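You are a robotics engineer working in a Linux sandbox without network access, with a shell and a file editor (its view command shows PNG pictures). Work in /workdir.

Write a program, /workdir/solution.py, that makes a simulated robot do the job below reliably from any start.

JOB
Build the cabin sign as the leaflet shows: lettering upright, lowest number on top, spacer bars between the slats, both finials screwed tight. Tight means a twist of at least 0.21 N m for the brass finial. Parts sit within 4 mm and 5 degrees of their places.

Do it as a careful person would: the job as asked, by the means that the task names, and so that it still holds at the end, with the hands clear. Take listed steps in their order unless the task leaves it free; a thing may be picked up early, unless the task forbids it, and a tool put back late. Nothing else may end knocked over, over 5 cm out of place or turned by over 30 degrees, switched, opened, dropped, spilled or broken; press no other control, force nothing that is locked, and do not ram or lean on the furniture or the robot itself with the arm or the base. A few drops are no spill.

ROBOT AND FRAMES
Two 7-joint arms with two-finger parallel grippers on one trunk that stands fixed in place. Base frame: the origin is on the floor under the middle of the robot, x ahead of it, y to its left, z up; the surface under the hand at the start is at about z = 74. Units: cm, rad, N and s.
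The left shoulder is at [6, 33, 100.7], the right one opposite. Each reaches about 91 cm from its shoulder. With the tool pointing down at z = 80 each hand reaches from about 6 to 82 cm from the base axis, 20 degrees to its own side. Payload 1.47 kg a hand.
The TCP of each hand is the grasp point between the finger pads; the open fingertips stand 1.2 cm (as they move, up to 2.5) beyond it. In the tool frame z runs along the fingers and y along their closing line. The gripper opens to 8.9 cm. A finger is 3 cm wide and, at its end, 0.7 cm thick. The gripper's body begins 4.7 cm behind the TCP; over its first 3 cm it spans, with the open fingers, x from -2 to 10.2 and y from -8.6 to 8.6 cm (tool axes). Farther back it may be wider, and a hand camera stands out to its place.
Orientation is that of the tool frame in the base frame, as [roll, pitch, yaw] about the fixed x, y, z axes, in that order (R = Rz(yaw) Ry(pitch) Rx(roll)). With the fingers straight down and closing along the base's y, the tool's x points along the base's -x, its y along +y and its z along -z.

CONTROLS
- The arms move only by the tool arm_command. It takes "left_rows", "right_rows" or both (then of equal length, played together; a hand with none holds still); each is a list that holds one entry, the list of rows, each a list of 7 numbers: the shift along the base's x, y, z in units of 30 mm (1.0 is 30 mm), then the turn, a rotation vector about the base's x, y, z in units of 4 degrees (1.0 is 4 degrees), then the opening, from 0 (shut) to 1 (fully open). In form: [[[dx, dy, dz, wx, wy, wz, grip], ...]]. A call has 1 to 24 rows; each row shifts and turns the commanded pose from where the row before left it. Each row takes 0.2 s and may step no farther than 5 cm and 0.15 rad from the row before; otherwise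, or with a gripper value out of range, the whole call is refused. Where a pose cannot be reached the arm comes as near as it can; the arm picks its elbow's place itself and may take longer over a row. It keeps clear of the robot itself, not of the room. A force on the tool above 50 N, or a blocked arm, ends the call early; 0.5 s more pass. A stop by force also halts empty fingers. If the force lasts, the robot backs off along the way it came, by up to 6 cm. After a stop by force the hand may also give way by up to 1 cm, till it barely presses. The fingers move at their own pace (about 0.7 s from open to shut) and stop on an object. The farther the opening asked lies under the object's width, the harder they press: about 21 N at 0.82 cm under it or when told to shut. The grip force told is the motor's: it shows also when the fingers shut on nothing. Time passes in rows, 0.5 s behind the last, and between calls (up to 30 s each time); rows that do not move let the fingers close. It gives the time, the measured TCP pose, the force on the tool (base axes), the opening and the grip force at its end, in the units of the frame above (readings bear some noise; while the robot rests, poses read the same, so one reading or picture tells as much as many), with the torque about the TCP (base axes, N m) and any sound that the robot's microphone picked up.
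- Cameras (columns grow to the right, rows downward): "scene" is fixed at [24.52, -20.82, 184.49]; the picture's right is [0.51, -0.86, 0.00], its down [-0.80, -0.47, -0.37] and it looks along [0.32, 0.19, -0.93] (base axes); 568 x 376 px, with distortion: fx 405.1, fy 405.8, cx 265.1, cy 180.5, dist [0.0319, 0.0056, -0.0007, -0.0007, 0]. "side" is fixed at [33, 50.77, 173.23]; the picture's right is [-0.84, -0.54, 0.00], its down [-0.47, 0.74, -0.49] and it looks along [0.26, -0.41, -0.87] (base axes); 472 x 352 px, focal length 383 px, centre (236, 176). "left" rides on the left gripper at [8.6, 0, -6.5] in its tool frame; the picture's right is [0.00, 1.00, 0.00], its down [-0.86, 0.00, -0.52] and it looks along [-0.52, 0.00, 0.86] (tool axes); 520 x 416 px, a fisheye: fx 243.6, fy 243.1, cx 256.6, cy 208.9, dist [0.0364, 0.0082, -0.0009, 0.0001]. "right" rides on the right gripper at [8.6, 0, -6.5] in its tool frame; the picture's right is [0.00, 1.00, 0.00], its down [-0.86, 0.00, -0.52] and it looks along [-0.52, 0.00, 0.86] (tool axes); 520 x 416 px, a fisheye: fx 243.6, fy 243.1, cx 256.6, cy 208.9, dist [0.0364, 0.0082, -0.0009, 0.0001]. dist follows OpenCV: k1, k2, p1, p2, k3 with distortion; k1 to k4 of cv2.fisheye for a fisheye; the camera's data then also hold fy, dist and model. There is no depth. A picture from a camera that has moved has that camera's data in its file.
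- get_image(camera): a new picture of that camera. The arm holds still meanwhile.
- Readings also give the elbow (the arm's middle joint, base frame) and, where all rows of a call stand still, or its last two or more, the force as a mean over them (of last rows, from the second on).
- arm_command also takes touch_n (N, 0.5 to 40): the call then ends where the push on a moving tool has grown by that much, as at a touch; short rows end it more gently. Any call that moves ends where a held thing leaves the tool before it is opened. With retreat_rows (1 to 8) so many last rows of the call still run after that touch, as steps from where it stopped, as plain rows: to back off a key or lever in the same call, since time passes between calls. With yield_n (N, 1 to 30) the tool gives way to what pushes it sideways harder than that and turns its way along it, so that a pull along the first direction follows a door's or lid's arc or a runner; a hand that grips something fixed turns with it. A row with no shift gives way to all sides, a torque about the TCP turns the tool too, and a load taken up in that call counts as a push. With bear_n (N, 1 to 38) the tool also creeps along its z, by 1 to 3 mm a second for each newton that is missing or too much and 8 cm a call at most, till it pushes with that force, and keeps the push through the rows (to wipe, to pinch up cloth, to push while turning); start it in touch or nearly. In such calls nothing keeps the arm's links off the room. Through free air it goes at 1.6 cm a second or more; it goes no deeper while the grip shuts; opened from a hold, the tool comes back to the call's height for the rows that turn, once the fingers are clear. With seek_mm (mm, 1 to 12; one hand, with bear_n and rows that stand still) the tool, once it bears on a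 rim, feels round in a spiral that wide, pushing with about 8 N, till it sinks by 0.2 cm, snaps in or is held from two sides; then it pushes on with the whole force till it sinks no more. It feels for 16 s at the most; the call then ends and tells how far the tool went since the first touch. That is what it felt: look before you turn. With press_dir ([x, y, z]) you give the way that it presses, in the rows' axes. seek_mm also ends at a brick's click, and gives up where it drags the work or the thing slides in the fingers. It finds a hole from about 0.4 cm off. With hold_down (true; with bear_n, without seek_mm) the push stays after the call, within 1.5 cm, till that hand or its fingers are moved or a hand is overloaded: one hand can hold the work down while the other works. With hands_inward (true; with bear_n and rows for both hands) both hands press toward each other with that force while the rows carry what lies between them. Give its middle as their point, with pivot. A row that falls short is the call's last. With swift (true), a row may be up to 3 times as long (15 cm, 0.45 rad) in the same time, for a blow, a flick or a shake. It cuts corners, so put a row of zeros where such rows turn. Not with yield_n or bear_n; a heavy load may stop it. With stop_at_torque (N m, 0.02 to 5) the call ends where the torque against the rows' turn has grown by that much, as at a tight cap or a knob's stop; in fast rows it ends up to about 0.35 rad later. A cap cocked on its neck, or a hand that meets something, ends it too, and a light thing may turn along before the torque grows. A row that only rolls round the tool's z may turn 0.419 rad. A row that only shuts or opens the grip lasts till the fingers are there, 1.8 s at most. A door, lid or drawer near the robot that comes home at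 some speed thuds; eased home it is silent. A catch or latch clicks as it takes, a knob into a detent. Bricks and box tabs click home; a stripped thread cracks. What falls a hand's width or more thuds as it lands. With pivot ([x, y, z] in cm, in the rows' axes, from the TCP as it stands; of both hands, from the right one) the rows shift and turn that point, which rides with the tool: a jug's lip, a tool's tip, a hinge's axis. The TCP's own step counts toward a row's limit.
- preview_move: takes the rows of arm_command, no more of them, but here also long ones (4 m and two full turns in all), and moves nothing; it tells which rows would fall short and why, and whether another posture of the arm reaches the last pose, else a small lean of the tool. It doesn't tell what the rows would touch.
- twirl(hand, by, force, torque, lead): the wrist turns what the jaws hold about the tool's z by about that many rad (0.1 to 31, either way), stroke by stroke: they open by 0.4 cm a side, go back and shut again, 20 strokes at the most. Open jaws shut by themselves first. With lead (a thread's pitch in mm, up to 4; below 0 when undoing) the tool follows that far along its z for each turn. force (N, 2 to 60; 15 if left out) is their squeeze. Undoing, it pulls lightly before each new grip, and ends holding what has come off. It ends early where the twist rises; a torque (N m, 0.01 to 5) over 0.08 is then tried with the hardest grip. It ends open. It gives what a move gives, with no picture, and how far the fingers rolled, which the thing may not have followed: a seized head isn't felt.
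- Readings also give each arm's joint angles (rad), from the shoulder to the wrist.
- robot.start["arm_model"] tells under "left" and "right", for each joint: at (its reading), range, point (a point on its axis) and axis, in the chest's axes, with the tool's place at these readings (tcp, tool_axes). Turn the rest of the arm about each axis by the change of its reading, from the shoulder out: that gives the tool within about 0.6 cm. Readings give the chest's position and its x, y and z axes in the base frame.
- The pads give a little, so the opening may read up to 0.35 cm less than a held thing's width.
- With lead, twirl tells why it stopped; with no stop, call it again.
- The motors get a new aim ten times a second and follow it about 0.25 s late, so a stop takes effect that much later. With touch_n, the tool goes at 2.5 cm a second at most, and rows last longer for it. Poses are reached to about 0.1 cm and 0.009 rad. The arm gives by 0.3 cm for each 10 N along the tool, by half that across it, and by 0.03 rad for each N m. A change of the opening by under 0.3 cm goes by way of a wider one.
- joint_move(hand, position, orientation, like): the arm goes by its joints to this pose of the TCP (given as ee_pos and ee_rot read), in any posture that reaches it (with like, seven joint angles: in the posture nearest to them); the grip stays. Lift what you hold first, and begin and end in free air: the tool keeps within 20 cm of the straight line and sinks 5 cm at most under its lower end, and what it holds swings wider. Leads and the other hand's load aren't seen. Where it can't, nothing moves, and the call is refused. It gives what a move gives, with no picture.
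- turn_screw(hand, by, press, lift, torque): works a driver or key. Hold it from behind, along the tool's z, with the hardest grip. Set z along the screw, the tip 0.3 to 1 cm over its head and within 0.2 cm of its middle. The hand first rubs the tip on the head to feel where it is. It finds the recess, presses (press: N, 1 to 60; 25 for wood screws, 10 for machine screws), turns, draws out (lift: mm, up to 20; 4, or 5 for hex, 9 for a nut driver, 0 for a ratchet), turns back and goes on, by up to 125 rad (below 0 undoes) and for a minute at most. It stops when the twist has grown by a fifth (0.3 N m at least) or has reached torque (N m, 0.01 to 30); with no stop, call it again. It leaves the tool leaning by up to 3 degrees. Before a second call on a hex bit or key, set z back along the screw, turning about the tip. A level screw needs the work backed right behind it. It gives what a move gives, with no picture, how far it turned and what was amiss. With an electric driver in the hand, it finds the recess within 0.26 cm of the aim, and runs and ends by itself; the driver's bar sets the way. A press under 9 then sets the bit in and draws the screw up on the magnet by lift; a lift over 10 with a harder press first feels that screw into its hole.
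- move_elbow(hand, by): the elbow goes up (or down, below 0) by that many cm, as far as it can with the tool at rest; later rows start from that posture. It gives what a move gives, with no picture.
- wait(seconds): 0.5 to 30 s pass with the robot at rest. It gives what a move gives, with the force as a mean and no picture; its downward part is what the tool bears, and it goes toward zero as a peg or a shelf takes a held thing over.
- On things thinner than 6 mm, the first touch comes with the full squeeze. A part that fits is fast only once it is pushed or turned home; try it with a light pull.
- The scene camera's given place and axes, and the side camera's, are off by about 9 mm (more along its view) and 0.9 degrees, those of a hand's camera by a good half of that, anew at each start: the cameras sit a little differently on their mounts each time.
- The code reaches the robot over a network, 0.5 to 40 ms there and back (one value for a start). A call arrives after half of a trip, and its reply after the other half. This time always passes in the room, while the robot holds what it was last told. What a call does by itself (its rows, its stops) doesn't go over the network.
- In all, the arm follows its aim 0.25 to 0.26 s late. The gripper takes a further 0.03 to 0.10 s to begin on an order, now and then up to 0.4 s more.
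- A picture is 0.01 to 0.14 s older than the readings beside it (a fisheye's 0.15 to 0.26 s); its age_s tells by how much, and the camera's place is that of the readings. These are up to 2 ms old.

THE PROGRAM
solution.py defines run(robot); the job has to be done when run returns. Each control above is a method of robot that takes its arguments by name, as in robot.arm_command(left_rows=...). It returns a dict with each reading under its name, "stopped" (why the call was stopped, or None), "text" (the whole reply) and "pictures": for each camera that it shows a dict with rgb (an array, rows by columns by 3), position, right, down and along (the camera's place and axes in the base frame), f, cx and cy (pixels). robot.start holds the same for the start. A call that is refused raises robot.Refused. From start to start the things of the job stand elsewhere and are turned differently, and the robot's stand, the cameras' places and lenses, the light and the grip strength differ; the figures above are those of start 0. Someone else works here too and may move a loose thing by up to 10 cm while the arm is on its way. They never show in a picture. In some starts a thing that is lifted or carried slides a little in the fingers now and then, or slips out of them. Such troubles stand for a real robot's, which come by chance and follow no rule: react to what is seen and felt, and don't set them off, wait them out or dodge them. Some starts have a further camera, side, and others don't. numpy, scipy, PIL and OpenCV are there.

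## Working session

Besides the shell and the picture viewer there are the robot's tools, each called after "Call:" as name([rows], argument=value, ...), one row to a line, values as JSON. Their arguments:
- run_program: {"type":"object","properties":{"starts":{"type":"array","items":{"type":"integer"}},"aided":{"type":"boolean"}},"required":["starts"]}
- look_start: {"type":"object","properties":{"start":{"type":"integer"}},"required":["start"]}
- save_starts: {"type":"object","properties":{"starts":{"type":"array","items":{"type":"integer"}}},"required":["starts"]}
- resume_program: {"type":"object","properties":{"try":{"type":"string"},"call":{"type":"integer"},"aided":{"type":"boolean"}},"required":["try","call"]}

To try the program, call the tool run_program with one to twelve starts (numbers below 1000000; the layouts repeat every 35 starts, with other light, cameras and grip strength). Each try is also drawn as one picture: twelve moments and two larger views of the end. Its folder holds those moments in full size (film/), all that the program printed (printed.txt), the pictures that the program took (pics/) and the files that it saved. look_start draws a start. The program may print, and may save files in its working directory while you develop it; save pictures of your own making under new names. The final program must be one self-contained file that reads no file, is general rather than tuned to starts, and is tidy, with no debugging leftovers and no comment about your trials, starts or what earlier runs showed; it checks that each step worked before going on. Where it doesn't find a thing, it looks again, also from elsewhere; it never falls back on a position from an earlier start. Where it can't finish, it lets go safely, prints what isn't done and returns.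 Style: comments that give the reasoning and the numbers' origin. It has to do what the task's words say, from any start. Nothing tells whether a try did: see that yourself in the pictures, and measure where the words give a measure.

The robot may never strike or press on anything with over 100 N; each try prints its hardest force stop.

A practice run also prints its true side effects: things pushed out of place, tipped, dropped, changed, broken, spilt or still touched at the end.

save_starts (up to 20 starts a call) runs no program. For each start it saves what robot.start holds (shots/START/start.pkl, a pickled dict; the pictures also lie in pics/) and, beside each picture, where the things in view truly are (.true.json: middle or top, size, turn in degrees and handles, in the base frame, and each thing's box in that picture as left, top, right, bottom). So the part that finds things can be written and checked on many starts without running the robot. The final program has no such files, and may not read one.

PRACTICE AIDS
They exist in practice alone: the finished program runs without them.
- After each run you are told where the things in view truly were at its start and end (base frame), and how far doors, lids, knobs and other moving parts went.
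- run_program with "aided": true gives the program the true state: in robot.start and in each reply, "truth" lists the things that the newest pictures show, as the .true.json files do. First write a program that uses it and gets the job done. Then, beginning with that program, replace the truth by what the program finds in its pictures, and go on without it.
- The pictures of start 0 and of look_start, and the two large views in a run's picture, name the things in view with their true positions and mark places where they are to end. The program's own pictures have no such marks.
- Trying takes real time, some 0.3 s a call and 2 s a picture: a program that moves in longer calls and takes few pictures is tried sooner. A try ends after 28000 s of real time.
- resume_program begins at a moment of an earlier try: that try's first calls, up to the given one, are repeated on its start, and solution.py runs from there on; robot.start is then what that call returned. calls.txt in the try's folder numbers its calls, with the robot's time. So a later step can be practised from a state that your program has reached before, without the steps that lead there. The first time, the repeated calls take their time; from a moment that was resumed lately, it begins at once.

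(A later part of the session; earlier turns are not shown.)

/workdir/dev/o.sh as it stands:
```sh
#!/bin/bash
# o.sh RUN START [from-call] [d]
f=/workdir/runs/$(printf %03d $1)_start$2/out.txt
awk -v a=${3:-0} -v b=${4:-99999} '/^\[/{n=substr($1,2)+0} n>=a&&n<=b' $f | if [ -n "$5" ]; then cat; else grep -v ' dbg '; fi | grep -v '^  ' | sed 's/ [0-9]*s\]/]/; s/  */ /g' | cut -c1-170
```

```bash
cd /workdir && dev/o.sh 42 2011 0 330 | head -40; grep -n "pull" runs/042_start2011/out.txt | head; ls runs/042_start2011 | head -20; cat tmp/rt.py | head -50
```

```text
[50] == checkpoint post
[69] review post [76.83 19.87 78.48] False lost post
[102] review post [ 52.6 -40.59 75.7 ] True lost
[119] off [-0.03 0.06 2.2 ] turn [ 0.11 -0.31 90.04] hold [4.27 0. 4.12] mouths [51.57 5.8 ]
[126] off [ 0.07 -0.05 2.23] turn [ 0.38 -0.02 -0.96] hold [ 4.19 -0.01 4.16] mouths [51.52 5.83]
[130] off [-0.07 -0.03 0.52] turn [-0.01 -0.23 -0.01] hold [ 4.21 -0.01 4.17] mouths [51.49 5.82]
[131] at 0.3 [ 0.08 -0.02 0.33]
[132] entered [ 0.05 -0.03 -0.65] [-0.4 -0.2 -1.7]
[135] off [ 0.04 0.04 -0.63] turn [-0.06 0.05 -0.04] hold [ 4.21 -0.01 4.17] mouths [51.49 5.83]
[137] seat [0.2 1. 0.2] [0.04 0.07 0.12]
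[142] built True [0.03 0.06 0. ] [ 0.06 0.09 -0.51]
[142] == checkpoint post
[183] off [-0.07 0.18 2.19] turn [ 0.06 -0.25 0.44] hold [-0.89 0. 1.25] mouths [77.5 5.28]
[187] off [-0.03 0.01 0.51] turn [ 0.3 -0.13 -0.06] hold [-0.86 0. 1.3 ] mouths [77.51 5.29]
[188] at 0.3 [-0.01 -0.09 0.31]
[189] entered [-0.02 -0.09 -0.67] [0.5 0.5 0. ]
[192] off [ 0.02 -0.09 -0.68] turn [ 0.24 -0.13 -0.03] hold [-0.85 -0. 1.26] mouths [77.49 5.31]
[194] seat [1.5 0.3 2.8] [ 0.01 -0.08 0.05]
[199] built True [ 0.02 -0.06 0. ] [ 0.05 0.06 -0.07]
[199] == checkpoint blue
[218] off [0.03 0.07 4.32] [ 0.03 -0.18 4.42] turn [-0.15 0.24 0.6 ] hold [-0.23 0.04 2.48] mouths [76.32 5.17] [52.67 5.77]
[222] off [0.12 0.05 0.54] [0.13 0.21 0.54] turn [-0.04 -0. -0.38] hold [-0.25 0.01 2.51] mouths [76.31 5.16] [52.68 5.75]
[223] at 0.3 [-0.01 0.01 0.29] [-0.01 -0.04 0.33]
[224] entered [-0.12 0.04 -0.72] [-0.12 0.04 -0.68] [-0.5 0.3 -0.7]
[227] off [-0.11 0.06 -0.61] [-0.11 0.05 -0.61] turn [-0.1 -0.02 0.02] hold [-0.24 0.01 2.49] mouths [76.31 5.17] [52.67 5.73]
[230] seat [0.2 0.3 0.3] [-0.03 0.04 0.06]
[235] built True [ 0.02 0.04 -0.23] [0. 0.21 0.16]
[235] == checkpoint spacer
[252] off [-0.07 -0.03 4.34] [-0.07 -0.04 4.43] turn [0.01 0.21 0.03] hold [ 2.98 -0.02 2.04] mouths [76.25 5.21] [52.73 5.75]
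[256] off [ 0.04 -0.04 0.63] [ 0.04 -0.05 0.55] turn [ 0.13 -0.2 0.02] hold [ 2.95 -0.02 2.06] mouths [76.27 5.23] [52.73 5.77]
[257] at 0.3 [-0. -0.01 0.3 ] [-0. -0.06 0.23]
[258] entered [-0.1 0.04 -0.72] [-0.1 -0. -0.63] [-0.3 0.7 1.1]
[261] off [-0.06 0.04 -0.73] [-0.06 -0.02 -0.63] turn [-0.01 0.24 0.15] hold [ 2.98 -0.02 2.05] mouths [76.25 5.2 ] [52.73 5.78]
[264] seat [0.7 1.1 2.5] [-0.03 0.06 0.01]
[269] built True [ 0.02 0.09 -0.19] [0. 0.01 0.05]
[269] == checkpoint red
[286] off [-0.15 0.02 4.32] [-0.15 0.06 4.43] turn [ 0.18 0.25 -0.11] hold [ 2.94 -0.03 2.17] mouths [76.28 5.22] [52.72 5.77]
[290] off [-0. -0.06 0.54] [-0. -0.06 0.61] turn [ 0.26 0.16 -0. ] hold [ 2.93 -0.03 2.18] mouths [76.28 5.22] [52.72 5.79]
[291] at 0.3 [0.01 0.02 0.29] [0.01 0. 0.29]
[292] entered [ 0.03 0.02 -0.75] [ 0.03 0. -0.75] [-0.1 0.1 -0.7]
495:[541 1420s]    pull 0.78 [-0.03  0.05 -4.03]
calls.txt
film
film.png
log.pkl
out.txt
pics
printed.txt
solution.py
exec(open('/workdir/dev/off.py').read())
def at(run,s,call):
    c,_=snap(run,s,[call]); n=0
    for name,kw,d,t in load(run,s)[1:]:
        if name=='note' or 'refused' in d: continue
        n+=1
        if n>call: break
        if name!='get_image':
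            for a in c.arms: a.read(d); a.aim=a.tool.copy()
    return c
if __name__=='__main__':
  for call in (79,161):
    c=at(19,42,call)
    for a in c.arms:
        print(a.side,a.held,a.tool[:3,3],a.tool[:3,2],a.q,a.gap)
    print(c.plinth.T[:3,3],c.middle)
```

```bash
cd /workdir && dev/o.sh 42 2015 0 500 | head -70
```

```text
[37] review slat board [ 43.78 -10.22 0. ] False lost slat board
[72] review slat board [ 43.78 -10.22 0. ] False lost slat board
[72] the slat board is nowhere to be seen
[121] review slat board [ 40.85 -32.95 74.4 ] True lost
[130] review slat 14 [ 37.57 -44.95 76.24] False lost
[144] == checkpoint post
[178] off [-0.1 -0.09 2.35] turn [ 0.37 -0.18 0.08] hold [-0.07 0.05 8.96] mouths [ 37.76 -18.9 ]
[182] off [ 0.03 -0.06 0.58] turn [-0.15 0.03 -0.37] hold [-0.08 0.05 8.96] mouths [ 37.75 -18.91]
[183] at 0.3 [0.09 0.21 0.35]
[184] entered [0.1 0.2 0.08] [ 0.3 -0.7 -0.1]
[187] off [0.11 0.21 0.05] turn [-0.09 -0.52 -0.03] hold [-0.09 0.06 8.98] mouths [ 37.74 -18.9 ]
[187] the post did not go in; trying again
[191] off [-0.04 -0.17 0.63] turn [0.28 0.3 0.07] hold [-0.05 0.06 8.96] mouths [ 37.74 -18.89]
[192] at 0.3 [-0.04 0.03 0.33]
[193] entered [-0.02 0.02 -0.71] [-0.1 -0.9 -1.3]
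[196] off [-0.04 0.05 -0.7 ] turn [-0.28 -0.02 -0.03] hold [-0.09 0.05 8.97] mouths [ 37.75 -18.91]
[198] seat [ 0.4 -0.9 0.3] [-0.03 0.03 0.05]
[209] built True [-0. 0. 0.] [-0.02 0.03 -0.17]
[209] == checkpoint post
[231] review post [63.07 14.3 79.82] False lost post
[266] review post [63.07 14.3 79.82] False lost post slat board slat 14
[266] the post is nowhere to be seen
[277] review post [63.07 14.3 79.82] False lost post
[312] review post [63.07 14.3 79.82] False lost post slat board slat 14
[312] the post is nowhere to be seen
[323] review post [63.07 14.3 79.82] False lost post
[358] review post [63.87 10.74 78.28] False lost slat board
[358] == checkpoint post
[378] review post [63.87 10.74 78.28] False lost post
[413] review post [63.87 10.74 78.28] False lost post slat board
[413] the post is nowhere to be seen
[424] review post [63.87 10.74 78.28] False lost post
[459] review post [63.87 10.74 78.28] False lost post slat board
[459] the post is nowhere to be seen
[459] giving up, since the same step has been tried again and again; not fitted: post, slat 18, spacer, slat 16, spacer, slat 14, spacer, slat 12, rail, finial, finial
[461] end; cpu 313 s, wall 1471 s
```

```bash
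cd /workdir && cat src/h_find.py
```

```text
# --------------------------------------------------------------------------------------
# Finding a thing from nothing: by its colour in several pictures, then by its edges.
# --------------------------------------------------------------------------------------
RANDOM = np.random.default_rng(0)
# A board is covered by what lies on it, so it is sought as all of these together.
COVERED = {"slat board": ("board", "pine", "red", "green", "blue"),
           "spacer board": ("board", "pine", "cream", "brass")}
HEAVY = ("plinth", *COVERED)  # these always lie flat on the table


class Region:
    """Where a thing is sought: between two corners, but not in the furniture, and not in pixels
    that show one of the decoys. Both are lists of boxes."""

    def __init__(self, low, high, furniture=(), decoys=()):
        self.low, self.high = low, high
        self.furniture, self.decoys = Boxes(furniture), Boxes(decoys)

    def holds(self, points):
        # The furniture's boxes have a margin, and a part on the table may have rolled into it.
        margin = np.where(points[:, 2] < TABLE_Z + 2, 2.5, 0.5)
        return (((points[:, :2] > self.low) & (points[:, :2] < self.high)).all(1)
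                & (self.furniture.distance(points) > -margin))

    def misleads(self, view):
        depth = view.depth(self.decoys)
        return (depth < 500) & (view.eye[2] + depth * (view.camera.rays @ view.T[2, :3]) > TABLE_Z)


class Hull:
    """Tells how likely points in space are inside something of a colour: such points have
    that colour in every picture. Pixels that show known things of the colour don't count."""

    def __init__(self, kind, views, known, region):
        colours = COVERED.get(kind, [SHAPES[kind].colour])
        alike = [thing for thing in known if kind in COVERED or thing.shape.colour in colours]
        self.views, self.region, self.maps = views, region, []
        for view in views:
            fresh = (view.free > 60) & (view.depth(view.boxes(alike, 0.3)) > 500)
            fresh = cv2.resize(np.float32(fresh & ~region.misleads(view)), view.camera.size)
            chance = sum(view.chance[colour] for colour in colours)
            if kind in SLATS:  # with its cream lettering
                chance += view.chance["cream"] * np.minimum(4 * cv2.blur(chance, (15, 15)), 1)
            self.maps.append(np.dstack([fresh * chance, fresh]))

    def __call__(self, points):
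        total = sum(sample(both, view.project(points)) for view, both in zip(self.views, self.maps))
        return (total[..., 0] / np.maximum(total[..., 1] + 0.2, 2)) ** 2

    def seeds(self, heights, radius):
        """Likely points on the rays of pixels of the colour, at these heights, but for those
        amid a patch wider than the radius."""
        points = []
        for view, both in zip(self.views, self.maps):
            rays = view.camera.rays @ view.T[:3, :3].T
            coloured = cv2.resize(both[..., 0], view.free.shape[::-1]) > 0.5
            rays = rays[coloured & (rays[..., 2] < -0.2)]
            if len(rays):
                rays = RANDOM.choice(rays, len(heights))
                points += list(view.eye + rays * ((heights - view.eye[2]) / rays[:, 2])[:, None])
        points = np.reshape(points, (-1, 3))
        points = points[self.region.holds(points)]
        points = points[self(points) > 0.3]
        around = radius * np.array([heading(k * np.pi / 3) for k in range(6)])
        return points[self(points) - self(points[:, None] + around).mean(1) > 0.25]


def probes(kind):
    """For a thing lying along x: points inside it, beside it and beyond its ends."""
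    length, width = np.sort(SHAPES[kind].half)[:0:-1]
    if kind in SLATS:
        width = 1.2  # between standing and lying flat
    xs = np.linspace(-1, 1, 11) * max(length - 0.5, 0.5)
    rows = np.linspace(-1, 1, 3) * (width - 0.8) if width > 1.5 else [0]
    return (np.array([(x, y, 0) for x in xs for y in rows]),
            np.array([(x, side * (width + 1.3), 0) for x in xs[1::2] for side in (-1, 1)]),
            np.array([(end * (length + 1.2), y, 0) for end in (-1, 1) for y in rows]))


def candidates(kind, hull, count):
    """The best few places for a thing, as poses with x along it: lines through pairs of
    likely points, bred for a few generations."""
    flat = kind in HEAVY
    half = np.sort(SHAPES[kind].half)
    lowest = TABLE_Z + half[0]
    seeds = hull.seeds(lowest + (0 if flat else 22) * RANDOM.random(2500) ** 3, half[1] + 3)
    if len(seeds) < 2:
        return []
    a, b = RANDOM.choice(seeds, 80000), RANDOM.choice(seeds, 80000)
    fitting = np.flatnonzero((norm(a - b) > 0.8 * half[2]) & (norm(a - b) < 2 * half[2]))[:2500]
    lines = np.stack([(a + b) / 2, unit(a - b)], 1)[fitting]
    inside, beside, beyond = probes(kind)
    spots = np.vstack([inside, beside, beyond])
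    worth = np.concatenate([np.full(len(group), share / len(group))
                            for group, share in ((inside, 1), (beside, -0.8), (beyond, -0.25))])
    for spread in (1.5, 1.2, 0.9, 0.6, 0.4, 0.25, 0.15, 0):
        middle, along = lines[:, None, 0], lines[:, None, 1]
        across = unit(np.cross(Z + 0.01 * X, along))
        score = hull(middle + spots[:, :1] * along + spots[:, 1:2] * across) @ worth
        score -= np.maximum(lowest - 0.3 - middle[:, 0, 2] + half[2] * np.abs(along[:, 0, 2]), 0)
        best = []
        while len(best) < (3 * count if spread > 0.5 else count) and score.max(initial=-1) > 0.1:
            best.append(lines[score.argmax()])
            off = lines[:, 0] - best[-1][0]
            score[(norm(np.cross(off, best[-1][1])) < half[1] + 0.7) & (norm(off) < half[2] / 2 + 2)
                  & (half[2] * norm(np.cross(lines[:, 1], best[-1][1])) < 4)] = -1
        if not best or not spread:
            return [pose(middle, axes(np.cross(along, np.cross(Z + 0.01 * X, along)), along))
                    for middle, along in best]
        noise = RANDOM.normal(0, spread, (len(best), 30, 2, 3)) * [1, 1, 0 if flat else 0.7]
        noise[:, 0], noise[:, :, 1] = 0, noise[:, :, 1] / half[2]
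        noise *= RANDOM.random((len(best), 30, 2, 1))
        lines = np.array(best)[:, None] + noise
        lines[:, 1:, 0] += lines[:, 1:, 1] * RANDOM.normal(0, spread, (len(best), 29, 1))
        lines = lines.reshape(-1, 2, 3)
        lines[:, 1] = unit(lines[:, 1])


def attitudes(kind, T):
    """The ways in which a thing may lie along a candidate's line."""
    def turned(*vectors):
        return [T @ pose(turn=rot(np.multiply(vector, DEG))) for vector in vectors]

    if kind == "post":
        return [U @ pose(end * 0.5 * X, rot(end * 90 * DEG * Y))
                for U in turned(0 * X, 30 * X, 60 * X) for end in (-1, 1)]
    if kind == "finial":
        lying = [pose(T[:3, 3], axes(heading(k * np.pi / 4), Z)) for k in range(8)]
        return [pose(T[:3, 3])] + lying
    if kind in SLATS:
        return turned(0 * X, 90 * X, 60 * X, 120 * X)
    return turned(*{"plinth": [0 * X], "spacer": [0 * X], "rail": [0 * X, 25 * X, -25 * X, 90 * X]}
                  .get(kind, [0 * Z, 180 * Z]))


def colouring(board, views, known):
    """What a board's colours add to its merit: its pine pieces should show. The two boards have
    the same outline, so the first is told by the slats, whose paint covers 40 % of it."""
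    def share(colours, points):
        return np.mean([sum(sample(view.chance[colour], view.project(carry(board.T, points)))
                            for colour in colours) for view in views])

    pine = share(["pine"], [middle + half * (0, y, 1) for middle, half, _ in board.shape.boxes[1:]
                            for y in np.linspace(-0.9, 0.9, 13)])
    paint = share(["red", "green", "blue"], np.mgrid[-14:15:2, -8:9, 2:3].reshape(3, -1).T)
    return pine / 2 - (0 if known else 2 * max(0.25 - paint, 0))


def best_views(T, views, count=4):
    """The pictures that show the most of a place, from the nearest."""
    spots = carry(T, 6 * CORNERS)
    return sorted(views, key=lambda view:
                  -view.sees(spots)[1].mean() / norm(view.eye - T[:3, 3]))[:count]


def surface(thing):
    """Points all over a thing, but for the tenon of a post that stands in a mortise."""
    points = skin_of(thing.kind, 0.6)
    if thing.kind == "post" and thing.T[2, 2] > 0.95:
        points = points[points[:, 2] > -POST_HEIGHT / 2 - 0.1]
    return carry(thing.T, points)


def footing(thing, known):
    """The gap between a thing and what is nearest to it; below 0 it has sunk in."""
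    points = surface(thing)
    boxes = Boxes([box for other in known for box in other.boxes()])
    return min(points[:, 2].min() - TABLE_Z, boxes.distance(points).min())


def balanced(thing, known):
    """Whether a level thing is borne on all sides of its middle."""
    points = surface(thing)
    gaps = Boxes([box for other in known for box in other.boxes()]).distance(points)
    heights = points[:, 2] - TABLE_Z
    borne = (np.minimum(gaps, heights) < 0.1) & (heights < heights.min() + 0.1)
    feet = carry(inv(thing.T), points[borne])[:, np.abs(thing.T[2, :3]) < 0.5]
    return (feet > -0.3).any(0).all() and (feet < 0.3).any(0).all()


def laid_level(thing, known):
    """A copy of a thing that rests level on the nearest surface that can bear it, or None."""
    R = thing.T[:3, :3]
    k = np.abs(R[2]).argmax()
    tilt = np.cross(R[:, k] * np.sign(R[2, k]), Z)
    if norm(tilt) > 0.45 or (thing.kind == "finial" and R[2, 2] < 0.7):
        return None
    copy = Thing(thing.kind, pose(thing.T[:3, 3], rot(unit(tilt) * np.arcsin(norm(tilt))) @ R))
    copy.level, start, bottom = True, copy.T, surface(copy)[:, 2].min()
    tops = {round(T[2, 3] + np.abs(T[2, :3]) @ half, 2) for other in known
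            for T, half in other.boxes() if other.level and thing.kind not in HEAVY}
    for top in sorted({TABLE_Z, *tops}, key=lambda z: abs(z - bottom)):
        copy.local = shifted(start, (top - bottom) * Z)
        if thing.kind in HEAVY or (abs(top - bottom) < 1.5 and footing(copy, known) > -0.2
                                   and balanced(copy, known)):
            return copy
    return None


def assess(kind, T, views, known):
    """Fits a thing from a first guess, freely and resting level. Returns the better outcome:
    its merit and the thing."""
    thing, outcomes = Thing(kind, T), []
    if kind not in HEAVY:
        fit([thing], views, known, (7, 4, 2.5))
        gap = footing(thing, known)
        # Things neither sink nor hover, and seldom lean.
        doubt = 0.08 + 0.5 * max(-0.3 - gap, 0) + 0.1 * np.clip(gap - 0.3, 0, 1)
        outcomes.append((support(thing, views, known) - doubt, thing))
    thing = laid_level(thing, known)
    if thing:
        fit([thing], views, known, (7, 4, 2.5) if kind in HEAVY else (4, 2.5))
        colours = colouring(thing, views, known) if kind in COVERED else 0
        outcomes.append((support(thing, views, known) + colours, thing))
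    return max(outcomes, key=operator.itemgetter(0))


def find(kind, views, known, region, least=0.3):
    """The best supported thing of a kind in a region, or None."""
    tried = [(least, None)]
    for T in candidates(kind, Hull(kind, views, known, region), 4):
        tried += [assess(kind, U, best_views(T, views), known) for U in attitudes(kind, T)]
        merit, thing = max(tried, key=operator.itemgetter(0))
        if merit > 0.6:
            break
    # A fit may have caught on a wrong edge; it is shaken a few times unless it is plainly right.
    for k in range(14):
        merit, thing = max(tried, key=operator.itemgetter(0))
        if thing is None or merit > 0.72:
            break
        half = thing.shape.half
        shake = RANDOM.normal(0, np.r_[0.4 + 0.1 * half, 1.0 / norm(half * (1 - np.eye(3)))])
        shake *= stiffness(thing) < 1e3
        if kind == "post" and k % 5 == 0:  # end for end, with its wood in the same place
            shake = np.r_[-TENON_LENGTH * Z, np.pi * X]
        T = thing.T @ pose(shake[:3], rot(shake[3:]))
        tried.append(assess(kind, T, best_views(thing.T, views), known))
    DEBUG.append((kind, np.round([m for m, _ in tried], 2)))
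    return max(tried, key=operator.itemgetter(0))[1]


def face_samples(view, thing, points, normal, known):
    """The brightness at points on one face of a thing, and for each a weight: 0 where it is
    hidden, and the more the more squarely and closely the face is seen."""
    T = view.place_of(thing)
    spots = carry(T, points + 0.05 * normal).reshape(-1, 3)
    uv, shown = view.sees(spots)
    shown &= view.boxes({thing, *known}).meet(view.eye, spots - view.eye) > 1
    facing = np.maximum(unit(view.eye - spots) @ T[:3, :3] @ normal - 0.3, 0)
    weight = shown * facing * 40 / np.maximum(norm(view.eye - spots), 20)
    return sample(view.brightness, uv).reshape(points.shape[:-1]), weight.reshape(points.shape[:-1])


def groove_signs(post, views, known):
    """For the post's four faces: how much darker the middle strip is than the two beside it
    (as a logarithm), and how well the face has been seen."""
    darker, seen = np.zeros(4), np.zeros(4)
    strips = np.array([-1.3, -1.0, -0.45, -0.15, 0.15, 0.45, 1.0, 1.3])
    points = np.array([[(POST_WIDTH / 2, y, z) for y in strips] for z in np.linspace(-8, 8, 17)])
    for view, k in itertools.product(views, range(4)):
        turn = rot(k * 90 * DEG * Z)
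        light, weight = face_samples(view, post, points @ turn.T, turn[:, 0], known)
        weight = weight.min(1) / len(points)
        beside = np.minimum(light[:, :2].mean(1), light[:, 6:].mean(1))
        darker[k] += weight @ (beside - light[:, 2:6].mean(1))
        seen[k] += weight.sum()
    return darker / (seen + 0.01), seen


def tenon_sense(post, views, known):
    """Above 0 if wood shows where a post's tenon should be and none round its stud, below 0 if
    it is the other way round. Of the spots that have no other wood behind them, 70 % or more
    look wooden on a tenon, and hardly any round a stud."""
    corners = np.array(list(itertools.product((-0.75, 0.75), (-0.75, 0.75), (0.7, 1.3, 1.9))))
    others = [other for other in known if other is not post]
    wooden = [other for other in others if other.shape.colour in ("wood", "board")]
    wood, seen = np.zeros(2), np.zeros(2)
    for view, (k, end) in itertools.product(views, enumerate((-1, 1))):
        T = view.place_of(post)
        spots = carry(T, end * (corners + POST_HEIGHT / 2 * Z))
        (uv, shown), rays = view.sees(spots), spots - view.eye
        shown &= ((view.boxes(others).meet(view.eye, rays) > 1)
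                  & (view.boxes(wooden).meet(view.eye, rays) > 99)
                  & (Boxes([(T, post.shape.half + 0.15)]).meet(view.eye, rays) > 99)
                  & (np.abs(unit(np.cross(rays, T[:3, 2])) @ (view.eye - T[:3, 3])) > 0.5))
        wood[k] += (sample(view.chance["wood"], uv)[shown] - 0.3).sum()
        seen[k] += shown.sum()
    return (wood / np.maximum(seen, 10)) @ (1, -1)


@functools.lru_cache(None)
def lettering(kind):
    """About how the middle 22 by 3 cm of a slat's face look, at 10 pixels to the cm."""
    face = np.zeros((31, 221), np.float32)
    number, name, name_to = SLATS[kind]
    for word, *ends in ((number, NUMBER_FROM, NUMBER_TO), (name, NAME_FROM, name_to)):
        ink = np.zeros((100, 500), np.uint8)
        cv2.putText(ink, word, (10, 80), cv2.FONT_HERSHEY_TRIPLEX, 2, 255, 4)
        x, y, width, height = cv2.boundingRect(ink)
        left, right = (round(110 + 10 * end) for end in ends)
        face[3:26, left:right] = cv2.resize(ink[y:y + height, x:x + width], (right - left, 23),
                                            interpolation=cv2.INTER_AREA)
    return blur(face, 1.5) - blur(face, 12)


def text_sense(slat, views, known):
    """How much better a slat's faces correlate with its lettering upright than upside down.
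    That is 0.2 to 0.5 the one way or the other wherever enough of a face shows."""
    z, x = np.mgrid[1.5:-1.5:31j, -11:11:221j]
    points, text = np.dstack([x, np.full_like(x, -SLAT[1] / 2), z]), lettering(slat.kind)
    better = seen = 0.0
    for view, side in itertools.product(views, (1, -1)):
        light, weight = face_samples(view, slat, points * [side, side, 1], -side * Y, known)
        if (weight[5:25] > 0).mean() > 0.4:
            light = np.clip(light - blur(light * weight, 12) / (blur(weight, 12) + 1e-6), -1, 1)
            face = np.float32(light * weight)
            upright, upturned = (cv2.matchTemplate(face, way[3:-3, 6:-6], cv2.TM_CCORR).max()
                                 for way in (text, np.flip(text)))
            scale = np.sqrt((light ** 2 * weight).sum() * (text ** 2 * weight).sum()) + 1e-6
            better += weight.mean() * (upright - upturned) / scale
            seen += weight.mean()
    return better / (seen + 0.03)


def orient(thing, views, known):
    """Settles what an outline leaves open: a post's ends and its grooved face, and a slat's
    upper edge. Returns whether the pictures show it."""
    if thing.kind == "post":
        sense = tenon_sense(thing, views, known)
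        if sense < (-0.3 if thing.sure else -0.06):
            thing.local = thing.local @ pose(turn=rot(np.pi * X))
            thing.grooves = thing.grooves[[0, 3, 2, 1]]
        thing.tenon_seen = abs(sense) > 0.12 or (thing.tenon_seen and thing.sure)
        # Grooves measure 0.14 or more, plain faces under 0.03.
        darker, seen = groove_signs(thing, views, known)
        evidence = (darker - 0.08) * np.minimum(seen, 0.2)
        thing.grooves = np.where(seen > 0.1, evidence, thing.grooves * thing.sure)
        if not thing.sure or evidence.max() > max(evidence[0], 0) + 0.008 or evidence[0] < -0.008:
            face = (evidence + 0.1 * thing.grooves).argmax()
            thing.local = thing.local @ pose(turn=rot(face * 90 * DEG * Z))
            thing.grooves = np.roll(thing.grooves, -face)
        DEBUG.append(("groove", darker, seen, "tenon", round(sense, 2)))
        return thing.tenon_seen and (evidence.max() > 0.008 or (evidence < -0.008).sum() == 3)
    if thing.kind in SLATS:
        sense = text_sense(thing, views, known)
        DEBUG.append(("text", sense))
        if sense < (-0.25 if thing.sure else -0.12):
            thing.local = thing.local @ pose(turn=rot(np.pi * X))
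        return abs(sense) > 0.12
    return True


def track(thing, views, known):
    """Fits a thing anew from where it is believed to be. Returns whether it is there."""
    def judged(T, reaches=(), handicap=0):
        """The evidence for a pose, the pose, and the mean marks of all edges and of the ends.
        Chance edges get marks of about 0.2."""
        thing.local = T
        if reaches:
            fit([thing], views, known, reaches)
        marks, _, at_end = edge_marks(thing, views, known)
        return ((marks - 0.2).sum() - handicap, thing.local, marks.sum() / (len(marks) + 4),
                (marks[at_end].sum() + 1) / (at_end.sum() + 2))

    before, evidence = thing.local, operator.itemgetter(0)
    best = judged(before, (4, 2.5, 1.5))
    DEBUG.append(("track", thing.kind, np.round([best[0], *best[2:]], 2)))
    if min(best[2:]) < 0.5:
        best = max(best, judged(before, (14, 9, 5, 2.5, 1.5), 3), key=evidence)
    if best[3] < 0.25 and not thing.built and thing.kind != "finial":
        # The sides of a bar fit just as well when it has been moved along its length.
        slid = max((judged(best[1] @ pose(s * thing.shape.long_axis), (4,))
                    for s in np.linspace(-10, 10, 26)), key=evidence)
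        best = max(best, judged(slid[1], (2.5, 1.5), 6), key=evidence)
    DEBUG.append(("   ->", np.round([best[0], *best[2:]], 2), np.round(apart(before, best[1]), 3)))
    thing.local = best[1] if best[2] > 0.3 else before
    return best[2] > 0.3


def spot_stud(stud, rail, views):
    """Moves a stud to where the pictures show a grey strip on the wood, near the rail's hole."""
    holes = carry(rail.T, [SPAN * X, -SPAN * X])
    holes[:, 2] = stud.T[2, 3]
    moves = np.mgrid[-0.8:0.8:21j, -0.8:0.8:21j, :1].reshape(3, -1).T
    tips, score = holes[norm(holes - stud.T[:3, 3]).argmin()] + moves, -2 * norm(moves)
    for view in views:
        side = 0.55 * unit(np.cross(Z, view.eye - stud.T[:3, 3]))
        strips = (0, 2), (side, -1), (-side, -1)
        for down, (aside, worth) in itertools.product((0.1, 0.6), strips):
            uv, shown = view.sees(tips + aside - down * Z)
            score += worth * sample(view.chance["steel"], uv) * (shown.mean() > 0.5)
    stud.local = pose(tips[score.argmax()])
```

```bash
cd /workdir && cat src/i_look.py; cat dev/off.py; ls runs/042_start2015/pics | head -40
```

```text
# --------------------------------------------------------------------------------------
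# Taking the cameras to where they can see.
# --------------------------------------------------------------------------------------
KIT = ["slat board", "spacer board", "plinth", "red", "green", "blue", "finial", "finial",
       "spacer", "spacer", "spacer", "rail", "post", "post", "black"]  # the easiest to tell first
# Views of the bench from 40 cm above it: the camera's x and y, its lean, and the picture's up.
# A camera sees 46 cm ahead and 60 cm to either side from there; three headings for each camera
# tell its mount's error from the things' places. The first views are placed from the robot's
# base, the others from the point between the boards.
FIRST_VIEWS = {"left": [((52, 22), (0, 0), 0), ((44, 30), (0, 0), -25)],
               "right": [((52, -23), (0, 0), 0), ((44, -30), (0, 0), 25)]}
BENCH_VIEWS = {"left": [((4, 2), (0.1, 0), -15), ((-4, 12), (0, 0.15), -75),
                        ((-2, 22), (0, 0), 80), ((-4, 42), (0, -0.1), -10)],
               "right": [((10, -16), (0.1, 0.1), 15), ((-4, -28), (0, 0), -80),
                         ((-4, -48), (0, 0.1), 80), ((-2, -50), (0.1, 0), 0)]}
CLOSE = 27.0  # the least distance from which the longest part fits well into a picture


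class Lookout(Cell):
    def look(self, arm):
        arm.settle()
        return View(arm, self.robot.get_image(camera=arm.side)["pictures"][arm.side])

    def tour(self, stations, origin):
        """Pictures from those of the stations that a free hand can get to."""
        views = []
        for arm in self.arms:
            for place, lean, up in stations[arm.side] * (not arm.held):
                along = np.r_[lean, -1]
                turn = axes(along, np.cross(along, heading(up * DEG)))
                goal = pose(origin + (*place, TABLE_Z + 40), turn) @ inv(MOUNT)
                q, good = arm.chain.solve(goal)
                if (good[0] and arm.chain.room(q)[0] > 0.05
                        and arm.clearance(q, self.obstacles(), FULL_GAP)[0] > 1):
                    with contextlib.suppress(NoWay):
                        self.travel(arm, goal, q[0])
                        arm.fingers(FULL_GAP)
                        views.append(self.look(arm))
        return views

    def aim_camera(self, arm, spots, distance, wish, keep_off=()):
        """Takes a camera to where it sees the spots from about this distance. wish gives the
        cost of each direction from the spots to the camera."""
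        middle = np.mean(spots, 0)
        bearing, rise, far, roll = np.reshape(np.meshgrid(
            np.arange(0, 360, 20) * DEG, np.array([25, 40, 55, 72]) * DEG, [1, 1.25, 1.6],
            np.arange(0, 360, 45) * DEG), (4, -1))
        out = np.c_[np.cos(bearing) * np.cos(rise), np.sin(bearing) * np.cos(rise), np.sin(rise)]
        cameras = np.tile(np.eye(4), (len(out), 1, 1))
        cameras[:, :3, 3] = middle + distance * far[:, None] * out
        # Tipped by 15 degrees, so that the spots show above the camera's own fingers.
        cameras[:, :3, :3] = Rotation.from_euler("ZYZ", np.c_[bearing, -np.pi / 2 - rise, roll]
                                                 ).as_matrix() @ rot(-15 * DEG * X)
        rays = unit((spots - cameras[:, None, :3, 3]) @ cameras[:, :3, :3])
        framed = (rays[..., 2] > 0.6) & (rays[..., 1] > -0.68) & (rays[..., 1] < 0.16)
        goals = cameras @ inv(MOUNT)
        q, good = arm.chain.solve(goals)
        cost = (wish(out) + 1.5 * far - 6 * framed.mean(1) + 0.12 * norm(q - arm.q)
                + 5 * arm.chain.cramped(q))
        # Round behind its shoulder, a hand is hemmed in by the robot's own stand.
        good &= (arm.chain.room(q) > 0.1) & (np.abs(q[:, 0]) < 1.5) & (goals[:, 0, 3] > 20)
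        obstacles = self.obstacles(extra=[*self.bulk(arm.other), *keep_off])
        robot, choices = Boxes(arm.other.boxes()), []
        for k in sorted(np.flatnonzero(good), key=cost.item):
            if len(choices) < 25 and arm.clearance(q[k], obstacles, FULL_GAP, arm.load())[0] > 2.2:
                eye = cameras[k, :3, 3]
                choices.append((cost[k] + 6 * np.mean(robot.meet(eye, spots - eye) < 1), k))
        for _, k in sorted(choices)[:6]:
            path = self.route(arm, q[k], self.obstacles(extra=self.bulk(arm.other)))
            if path:
                self.follow(arm, path, goals[k])
                return arm.fingers(FULL_GAP)
        raise NoWay(f"the {arm.side} camera cannot get a view")

    def circle(self, spots, distance, count, arms=(), rise=0.8, facing=(0, 0, 0)):
        """Pictures of some spots from different sides, by the free hands, the nearer first.
        rise is the sine of the wanted elevation, facing a side that is preferred."""
        middle, views = np.mean(spots, 0), []

        def wish(out):
            alike = [out @ unit(view.eye - middle) for view in views]
            return (4 * np.max([np.zeros(len(out)), *alike], 0) + 3 * np.abs(out[:, 2] - rise)
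                    - 8 * np.minimum(out @ facing, 0.6))

        free = [arm for arm in arms or self.arms if not arm.held]
        for arm in sorted(free, key=lambda arm: norm(arm.chain.shoulder - middle)):
            with contextlib.suppress(NoWay):
                crowded = not arm.other.held and norm(arm.other.tool[:3, 3] - middle) < 45
                if crowded and len(views) < count:
                    self.park(arm.other)
                while len(views) < count:
                    self.aim_camera(arm, spots, distance, wish)
                    views.append(self.look(arm))
        if not views:
            self.park_both()  # so that the next attempt sets out from elsewhere
            raise Trouble("no camera can get a view")
        return views

    def bench(self, kind):
        """Where a part may lie. The leaflet has pictures of all of them and is cream down to its
        foot, and the robot's stand, which shows beyond the table's front, looks black or blue."""
        T, half = self.room[-1]
        decoys = [(T @ pose((3.5, 0, 9)), half)]  # far enough up and back to spare what lies there
        if kind == "spacer":
            decoys.append((T, half))
        elif kind in ("black", "blue"):
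            decoys.append(box_between((-60, -90, 0), (self.front + 2, 90, TABLE_Z + 0.1)))
        return Region(self.middle[:2] + (TABLE_FRONT - 4, -TABLE_HALF_WIDTH - 5),
                      self.middle[:2] + (TABLE_BACK - 8, TABLE_HALF_WIDTH + 5), self.room, decoys)

    def survey(self):
        """Finds the whole kit, and with it how the cameras sit on their mounts."""
        def heavy_things(views):
            # Until the cameras are known, edges are some pixels off, so any merit will do.
            found = []
            for kind in KIT[:3]:
                found.append(find(kind, views, found, Region((18, -65), (86, 65)), least=-1))
                if not found[-1]:
                    raise Lost(f"the {kind} is nowhere to be seen")
            return found

        # A hand may start under a shelf of the rack, so it comes inward before it rises.
        for arm in self.arms:
            _, y, z = arm.tool[:3, 3]
            for way in ((np.clip(y, -35, 35) - y) * Y, max(TABLE_Z + 33 - z, 0) * Z):
                if norm(way) > 1:
                    arm.line(shifted(arm.tool, way), pace=0.5, touch_n=SNAG)
        views = self.tour(FIRST_VIEWS, RANDOM.normal(0, 1, 3))
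        self.furnish(*(board.T for board in heavy_things(views)[:2]))
        views += self.tour(BENCH_VIEWS, self.middle)
        heavy = heavy_things(views)
        fit(heavy, views, heavy, (12, 9, 6, 4, 3, 2), calibrate=True)
        self.furnish(*(board.T for board in heavy[:2]))
        self.things, missing = [], []
        for kind in KIT:
            thing = find(kind, views, self.things, self.bench(kind))
            self.things += [thing] * bool(thing)
            missing += [Thing(kind, pose(self.middle))] * (not thing)
        fit(self.things, views, self.things, (3, 2), calibrate=True)
        for thing in self.things:  # what was found early may have been misled by things found since
            self.question(thing, views)
        self.things += missing
        for thing in missing:
            self.seek(thing)
        self.furnish(self.named("slat board")[0].T, self.named("spacer board")[0].T)
        self.unseen = []
        # Slanting views tell a camera's error along its axis from its arm's error in height.
        for arm in self.arms[::-1]:
            with contextlib.suppress(Trouble):
                views += self.circle(self.plinth.corners, CLOSE, 2, [arm], rise=0.6)
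        for thing in self.things:
            thing.sure = orient(thing, views, self.things) and thing.level
        fit(self.things, views, self.things, (4, 3, 2, 1.5), calibrate=True)

    def refind(self, thing, views, least=0.35):
        found = find(thing.kind, views, self.besides(thing), self.bench(thing.kind), least)
        if found:
            thing.local, thing.level = found.T, found.level
            thing.sure = orient(thing, views, self.things)
        return bool(found)

    def question(self, thing, views):
        """Replaces a find that the pictures support poorly by a better one, if there is one."""
        near = best_views(thing.T, views)
        if support(thing, near, self.things) < 0.6:
            merit, _ = assess(thing.kind, thing.T, near, self.besides(thing))
            self.refind(thing, views, max(merit, 0.3))

    def review(self, views, wanted):
        """Brings all that the pictures show up to date. Returns whether the one wanted was seen."""
        def in_view(thing):
            return sum(view.sees(thing.skin())[1].mean() > 0.85
                       and norm(view.eye - thing.T[:3, 3]) < 55 for view in views) > 1

        before = {thing: thing.T for thing in self.things}
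        shown = [thing for thing in self.things
                 if not thing.holder and not thing.built and (thing is wanted or in_view(thing))]
        lost = [thing for thing in shown
                if not track(thing, best_views(thing.T, views), self.things)]
        lost = [thing for thing in lost if not self.refind(thing, views)]
        for part in self.things:
            if part.built:  # it goes where the plinth goes
                part.local = self.plinth.T @ inv(before[self.plinth]) @ part.T
            elif apart(before[part], part.T)[0] > 0.5:
                part.sure = False
        for post in self.named("post", built=True):
            if in_view(post) and not track(post, views, self.things):
                found = find("post", views, self.besides(post), self.bench("post"), 0.45)
                if found and norm(found.T[:3, 3] - post.T[:3, 3]) > 2:
                    post.local = found.T  # it has been knocked out, and nothing holds the bars
                    for part in self.things:
                        if part.built and (part is post or part.kind != "post"):
                            part.built = part.level = part.sure = False
        print("   review", wanted, wanted.T[:3, 3], wanted.level, "lost", *lost)
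        return wanted not in lost

    def seek(self, thing):
        """Looks for a thing around where it was last. If it is not there, or is missed so often
        that it may be a phantom, the whole bench is searched. Returns the pictures."""
        ring = np.array([15 * heading(k * np.pi / 3) for k in range(6)])
        views = self.circle(ring + (*thing.T[:2, 3], TABLE_Z), 40, 3)
        if not self.review(views, thing) or thing.missed % 3 == 2:
            views += self.tour(FIRST_VIEWS, np.zeros(3)) + self.tour(BENCH_VIEWS, self.middle)
            self.question(thing, views)
            if not self.review(views, thing):
                raise Lost(f"the {thing} is nowhere to be seen")
        return views

    def study(self, thing):
        """A closer look at a thing that leans, has moved, or has not shown its groove or text."""
        views = self.circle(thing.corners, CLOSE, 3)
        merit, fitted = assess(thing.kind, thing.T, views, self.besides(thing))
        if merit > 0.35:
            thing.local, thing.level = fitted.T, fitted.level
        if self.refind(thing, views, max(merit + 0.03, 0.35)) or track(thing, views, self.things):
            orient(thing, views, self.things)
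            thing.sure = True
        else:
            self.seek(thing)
# offline helpers: rebuild Views from a log
import sys,glob,time,pickle; sys.path.insert(0,'/workdir/dev')
for f in sorted(glob.glob('/workdir/src/*.py')): exec(compile(open(f).read(),f,'exec'))
from logs import *; from mont import *
from PIL import Image
np.set_printoptions(precision=2,suppress=True,linewidth=200)
DEBUG=[]
import os
os.system('rm -f /workdir/tmp/a.png')
KIND={'sign plinth':'plinth','top rail':'rail','spacer bar':'spacer','brass finial':'finial','slat board':'slat board','spacer board':'spacer board','grooved post':'post'}
def kind_of(t): return KIND.get(t['name'],t['name'].split()[0] if 'name slat' in t['name'] else None)
def replay(run,s=None,only=None):
    L=load(run,s)
    class R: start=L[0][2]
    cell=Cell(R); views=[]; truth={}; n=0
    for name,kw,d,t in L:
        if name=='note' or 'refused' in d: continue
        for th in d.get('truth',[]): truth[(th['name'],tuple(th['centre']))]=th
        if name=='get_image':
            if kw['camera'] in('left','right'):
                if only is None or n in only: views.append(View(getattr(cell,kw['camera']),d['pictures'][kw['camera']]))
                n+=1
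        else:
            for a in cell.arms: a.read(d)
    return cell,views,[t for t in truth.values() if kind_of(t)]
def centre(th):
    return carry(th.T,[0,0,{'finial':2.1-BALL_HEIGHT,'slat board':1.1,'spacer board':.4}.get(th.kind,0)])
def overlay(v,things,sc=2,classes=False):
    im=v.image.clip(0,255).astype(np.uint8)
    if classes:
        cols=dict(table=(120,120,120),wood=(255,120,0),board=(110,50,20),pine=(255,220,120),cream=(255,255,255),brass=(255,255,0),red=(255,0,0),green=(0,255,0),blue=(60,60,255),black=(160,0,160))
        im=sum(v.chance[k][...,None]*np.array(c) for k,c in cols.items()).astype(np.uint8)
    m=cv2.resize(v.free,v.camera.size)<60; im[m]=im[m]*.7+np.array([0,40,60])
    im=cv2.resize(im,None,fx=sc,fy=sc,interpolation=cv2.INTER_CUBIC)
    for t in things:
        tr=Trace(v,t,[o for o in things if o is not t])
        for u,r in zip(tr.uv,tr.rim): cv2.circle(im,tuple(np.round(((u+.5)*sc-.5)*16).astype(int).tolist()),12,(0,255,0) if r else (0,255,255),-1,cv2.LINE_AA,4)
    return Image.fromarray(im)
def snap(run,s,calls,state_at=None):
    """cell as believed at picture call state_at (default: first of calls), and Views of those picture calls"""
    L=load(run,s)
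    class R: start=L[0][2]
    cell=Builder(R); views=[]; n=0; truth={}
    notes={d[0]:d for name,kw,d,t in L if name=='note' and kw['tag']=='look'}
    calls=[max(k for k in notes if k<=c) for c in calls]
    _,things,fixes,bias=notes[max(k for k in notes if k<=state_at) if state_at else min(calls)]
    for a,f,b in zip(cell.arms,fixes,bias): a.camera.fix,a.camera.offset,a.sightings=(f[0],f[1],list(f[2])) if len(f)==3 else (np.array(f),np.eye(4),[]); a.bias=np.array(b)
    for name,kw,d,t in L[1:]:
        if name=='note':
            if kw['tag']=='state': n=d[1]
            continue
        if 'refused' in d: continue
        n+=1
        if n>max(calls): break
        if name=='get_image':
            if n in calls:
                views.append(View(getattr(cell,kw['camera']),d['pictures'][kw['camera']])); views[-1].n=n; views[-1].truth=d.get('truth')
        else:
            for a in cell.arms: a.read(d)
    for kind,T,h,level,sure,built in things:
        t=Thing(kind,np.array(T)); t.level,t.sure,t.built=level,sure,built
        if h: t.holder=getattr(cell,h); t.holder.held=t
        cell.things.append(t)
    if things: cell.furnish(cell.named('slat board')[0].T,cell.named('spacer board')[0].T); cell.unseen=[]
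    return cell,views
000_left.json
000_left.png
000_right.json
000_right.png
000_scene.json
000_scene.png
000_side.json
000_side.png
006_left.json
006_left.png
009_left.json
009_left.png
013_right.json
013_right.png
016_right.json
016_right.png
020_left.json
020_left.png
024_left.json
024_left.png
028_left.json
028_left.png
033_left.json
033_left.png
038_right.json
038_right.png
042_right.json
042_right.png
045_right.json
045_right.png
049_left.json
049_left.png
052_left.json
052_left.png
056_right.json
056_right.png
059_right.json
059_right.png
063_left.json
063_left.png
```

```bash
cd /workdir && dev/o.sh 42 2015 0 145 d | grep -v "track\|\->" | cut -c1-190; grep -n "get_image" runs/042_start2015/calls.txt | head -60 | awk '{printf "%s ", $2}' ; sed -n 1,5p runs/042_start2015/calls.txt
```

```text
[14] dbg slat board [-1. 0.13 0.11 -0.32 -0.37 -0.33 -0.31 -0.3 -0.35 -0.01 0.13 0.12 0.13 -0.2 0.13 0.13 -0.47 0.13 -0.15 -0.28 -0.09 0.13 -0.25]
[14] dbg spacer board [-1. 0.08 0.06 0.04 0.04 0. 0. 0.03 0.03 0.09 0.07 0.06 0.04 0.07 0.02 0.04 0.06 0.06 0.07 0.08 0.02 0.07 0.05]
[14] dbg plinth [-1. 0.5 0.29 0.1 0.07 0.33 0.51 0.51 0.52 0.51 0.09 0.52 0.09 0.51 0.52 0.33 0.51 0.52 0.34]
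[28] dbg slat board [-1. 0.2 0.21 -0.29 -0.29 -0.35 -0.39 0.21 0.35 0.29 -0.07 0.02 0.03 0.07 0.26 0.1 -0.01 0.01 0.1 0.35 0.04 0.07 0.07]
[28] dbg spacer board [-1. 0.87 0.63]
[28] dbg plinth [-1. 0.55 0.28 0.34 0.13 0.54 0.09 0.54 0.54 0.56 0.54 0.54 0.54 0.55 0.56 0.54 0.54 0.54 0.54]
[28] dbg slat board [ 0.3 0.24 0.28 -0.38 -0.42 -0.33 -0.28 -0.41 -0.43]
[28] dbg spacer board [ 0.3 0.51 0.27 -0.33 -0.21 -0.27 -0.29 -0.37 -0.39 -0.02 0.06 0.51 -0.03 0.51 -0.26 -0.01 -0.24 -0.07 -0.03 -0.18 -0.38 0.5 -0.02]
[28] dbg plinth [0.3 0.73]
[28] dbg red [ 0.3 0.58 0.2 0.22 0.52 0.41 -0.1 -0.02 -0.04 0.59 0.35 -0.84 0.52 0.31 0.12 0.03 0.04 0.27 0.29 0.58 0.31 -0.83 0.32 -0.73 0.59 0.39 0.33 0.59 0.42 0.47 0.
[28] dbg green [ 0.3 0.32 0.1 0.18 0.08 0.37 -0.08 0.01 0.06 0.51 0.19 -0.22 0.15 0.08 -0. 0.04 0.01 0.46 0.3 0.52 0.35 0.52 0.52 0.3 0.46 0.51 0.46 0.46 0.3 0.52 0.51]
[28] dbg blue [ 0.3 0.02 -0.19 -0.09 -0.04 0.58 0.28 0.27 0.24 -0.06 -0.04 -0.03 -0.04 -0.14 -0.07 -0.17 -0.06 0.33 0.28 0.36 0.26 0.36 0.58 0.58 0.58 0.25 0.45 0.32 0.58
[28] dbg finial [0.3 0.77 0.33 0.28 0.37 0.35 0.36 0.36 0.31 0.32]
[28] dbg finial [0.3 0.72 0.3 0.33 0.33 0.34 0.33 0.34 0.27 0.28]
[28] dbg spacer [0.3 0.94]
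[28] dbg spacer [0.3 0.92]
[28] dbg spacer [0.3 0.86]
[28] dbg rail [0.3 0.86 0.86 0.86 0.1 ]
[28] dbg post [0.3 0.78 0.57 0.78 0.57 0.79 0.57]
[28] dbg post [ 0.3 0.14 -0.65 -0.4 -0.12 -0.27 -0.18 0.11 0.16 0.2 0.18 0.1 0.09 -0.17 0.06 -0.25 0.18 0.18 0.24 -0.06 -0.03 0.03 -0. -0.02 -0.01]
[28] dbg black [ 0.3 0.08 -0.01 -0.05 0.03 -0.08 -0.1 -0.13 -0.14 -0.21 -0.1 -0.09 -0.13 0.29 0.11 0.22 0.12]
[28] dbg green [ 0.54 0.54 0.12 0.09 0.26 0.53 0.15 0.27 0.16 0.39 -0.06 0.05 0.04 0.22 -0.05 0.04 -0.01 0.54 0.48 0.54 0.54 0.48 0.31 0.54 0.54 0.54 0.48 0.54 0.54 0.54 
[28] dbg text 0.4619823111870429
[37] dbg slat board [ 0.35 0.02 0.03 0.01 0.02 -0. -0. 0.12 0.26]
[37] review slat board [ 43.78 -10.22 0. ] False lost slat board
[72] dbg slat board [0.3 0.03 0.02 0.06 0.21 0.02 0.1 0.13 0.21]
[72] dbg slat board [0.35 0.03 0.03 0.11 0.02 0.21 0.05 0.13 0.2 ]
[72] review slat board [ 43.78 -10.22 0. ] False lost slat board
[72] the slat board is nowhere to be seen
[89] dbg slat board [-1. 0.3 0.27 -0.27 -0.25 -0.27 -0.35 -0.28 -0.32 -0.26 0.3 0.3 0.3 0.3 0.06 -0.15 0.3 0.08 -0.11 0.29 0.08 0.05 0.3 ]
[89] dbg spacer board [-1. 0.04 0.06 0.04 0.05 0.12 0.15 0.06 0.06 0.14 0.15 0.14 0.13 0.13 0.15 0.17 0.16 0.48 0.18 0.34 -0.06 0.48 0.48]
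[89] dbg plinth [-1. 0.74]
[112] dbg slat board [-1. 0.16 0.24 -0.4 -0.37 -0.37 -0.41 -0.42 -0.35 -0.44 0.05 -0.17 0.04 0.23 0.24 0.24 0.03 0.04 0.24 -0.16 0.03 -0.14 0.24]
[112] dbg spacer board [-1. 0.07 0.07 0.1 0.09 0.08 0.06 0.1 0.1 0.02 0.1 0.11 0.07 0.02 0.1 0.02 0.04 0.15 0.14 0.1 0.21 0.06 0.14]
[112] dbg plinth [-1. 0.82]
[112] dbg slat board [ 0.3 0.15 0.23 -0.36 -0.42 -0.36 -0.45 -0.39 -0.39]
[112] dbg spacer board [ 0.3 0.46 0.21 -0.12 -0.14 -0.42 -0.36 -0.29 -0.3 -0.21 -0.02 0.46 -0.2 0.46 -0.07 0.43 -0.27 0.01 0.37 0.46 -0.35 -0.42 -0.15]
[112] dbg plinth [0.3 0.82]
[112] dbg red [ 0.3 0.59 0.31 0.57 0.06 0.59 0.33 0.32 0.57 0.6 0.2 0.15 0.26 0.31 0.21 0.3 -0.01 0.44 0.58 0.57 0.6 0.6 0.21 0.37 0.48 0.42 0.59 0.44 0.07 0.59 0.03]
[112] dbg green [ 0.3 0.38 0.07 0.06 0.13 0.07 0.04 -0.03 0.07 -0.43 0.03 0.03 -0.25 -0.12 -0.14 -0.13 -0.13 0.38 0.32 0.38 0.32 0.32 0.26 0.27 0.05 0.37 0.38 0.28 0.23 0
[112] dbg blue [ 0.3 0.54 0.2 0.19 0.18 0.38 0.11 0.19 0.07 0.13 0.04 0.05 0.09 0.19 -0.03 -0.07 -0. 0.18 0.5 0.54 0.39 0.32 0.5 0.38 0.15 0.55 0.55 0.54 0.14 0.17 0.54]
[112] dbg finial [0.3 0.73 0.26 0.31 0.32 0.31 0.31 0.27 0.3 0.29]
[112] dbg finial [0.3 0.74 0.3 0.31 0.32 0.32 0.32 0.31 0.27 0.3 ]
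[112] dbg spacer [0.3 0.86]
[112] dbg spacer [0.3 0.85]
[112] dbg spacer [0.3 0.8]
[112] dbg rail [0.3 0.86 0.86 0.86 0.2 ]
[112] dbg post [0.3 0.83 0.58 0.83 0.59 0.82 0.57]
[112] dbg post [ 0.3 0.18 0.18 0.18 0.24 0.07 0.07 0.17 0.22 -0.12 0.25 -0.06 0.14 0.1 0.25 0.12 0.1 0.19 0.26 0.11 0.18 0.16 0.1 0.2 0.31 -0.54 -0.56 -0.53 0.24 -0.54 -0
[112] dbg black [ 0.3 0.2 0.14 0.07 0.15 0.19 -0.08 -0.04 0.01 0.28 0.28 0.28 0.13 -0.03 0.12 -0. 0.13]
[112] dbg green [ 0.38 0.37 0.07 0.13 0.08 0.18 0.04 -0. 0.07 -0.08 -0.12 -0.13 -0.12]
[112] dbg post [0.34 0.22 0.24 0.25 0.26 0.19 0.12 0.21 0.21 0.09 0.04 0.27 0.18 0.25 0.2 0.08 0.09 0.26 0.23 0.14 0.16 0.21 0.24 0.25 0.33]
[121] dbg slat board [0.35 0.37 0.16 0.06 0.12 0.2 0.12 0.18 0.31 0.21 0.15 0.23 0.01 0.18 0.19 0.02 0.4 0.01 0.35 0.43 0.45 0.42 0.45]
[121] review slat board [ 40.85 -32.95 74.4 ] True lost
[130] dbg black [ 0.35 0.42 0.14 0.26 0.17 0.22 0.26 0.17 0.09 0.45 0.11 0.2 0.16 -0.28 0.27 0.26 0.27 0.28 0.4 0.13 0.28 -0.31 0.38 -0.25 0.47 0. -0.16 0.41 -0.11 0.37 -
[130] dbg text 0.13224236953352916
[130] review slat 14 [ 37.57 -44.95 76.24] False lost
[144] dbg text 0.44409362631094623
[144] dbg text 0.43263887138253515
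[144] dbg text 0.27422350847064136
[144] dbg groove [-0.02 0. 0. 0.22] [3.52 0. 0. 1.55] tenon 0.8
[144] dbg groove [-0.1 0. 0. -0.08] [0.56 0. 0. 5.22] tenon -0.1
[144] dbg text 0.1633630022311796
[144] == checkpoint post
[144] dbg pull 0.95 0.0 [46.24 7.87] [ 38.14 -16.84]
[144] dbg pull 1.9 0.0 [ 38.1 -16.51] [41. 9.33]
[144] dbg pull 2.85 0.0 [ 38.88 -19.61] [40.58 6.33]
9.6 13.3 18.2 21.7 31.1 36.0 42.4 49.3 74.5 79.1 82.3 88.3 92.2 97.4 101.2 106.4 111.7 118.7 125.6 129.2 136.9 144.8 168.3 172.3 176.6 180.5 189.9 195.1 201.9 209.0 211.7 218.3 226.0 258.5 265.1 268.4 273.1 277.8 282.1 288.7 293.5 301.9 307.9 334.5 355.3 356.4 386.1 387.2 389.9 390.0 394.2 394.2 396.5 396.6 401.4 401.6 408.2 408.3 419.2 427.4 1 2.1 s arm_command
2 3.9 s arm_command
3 8.6 s joint_move
4 9.6 s wait
5 9.6 s get_imagegrep: warning: stray \ before -
```

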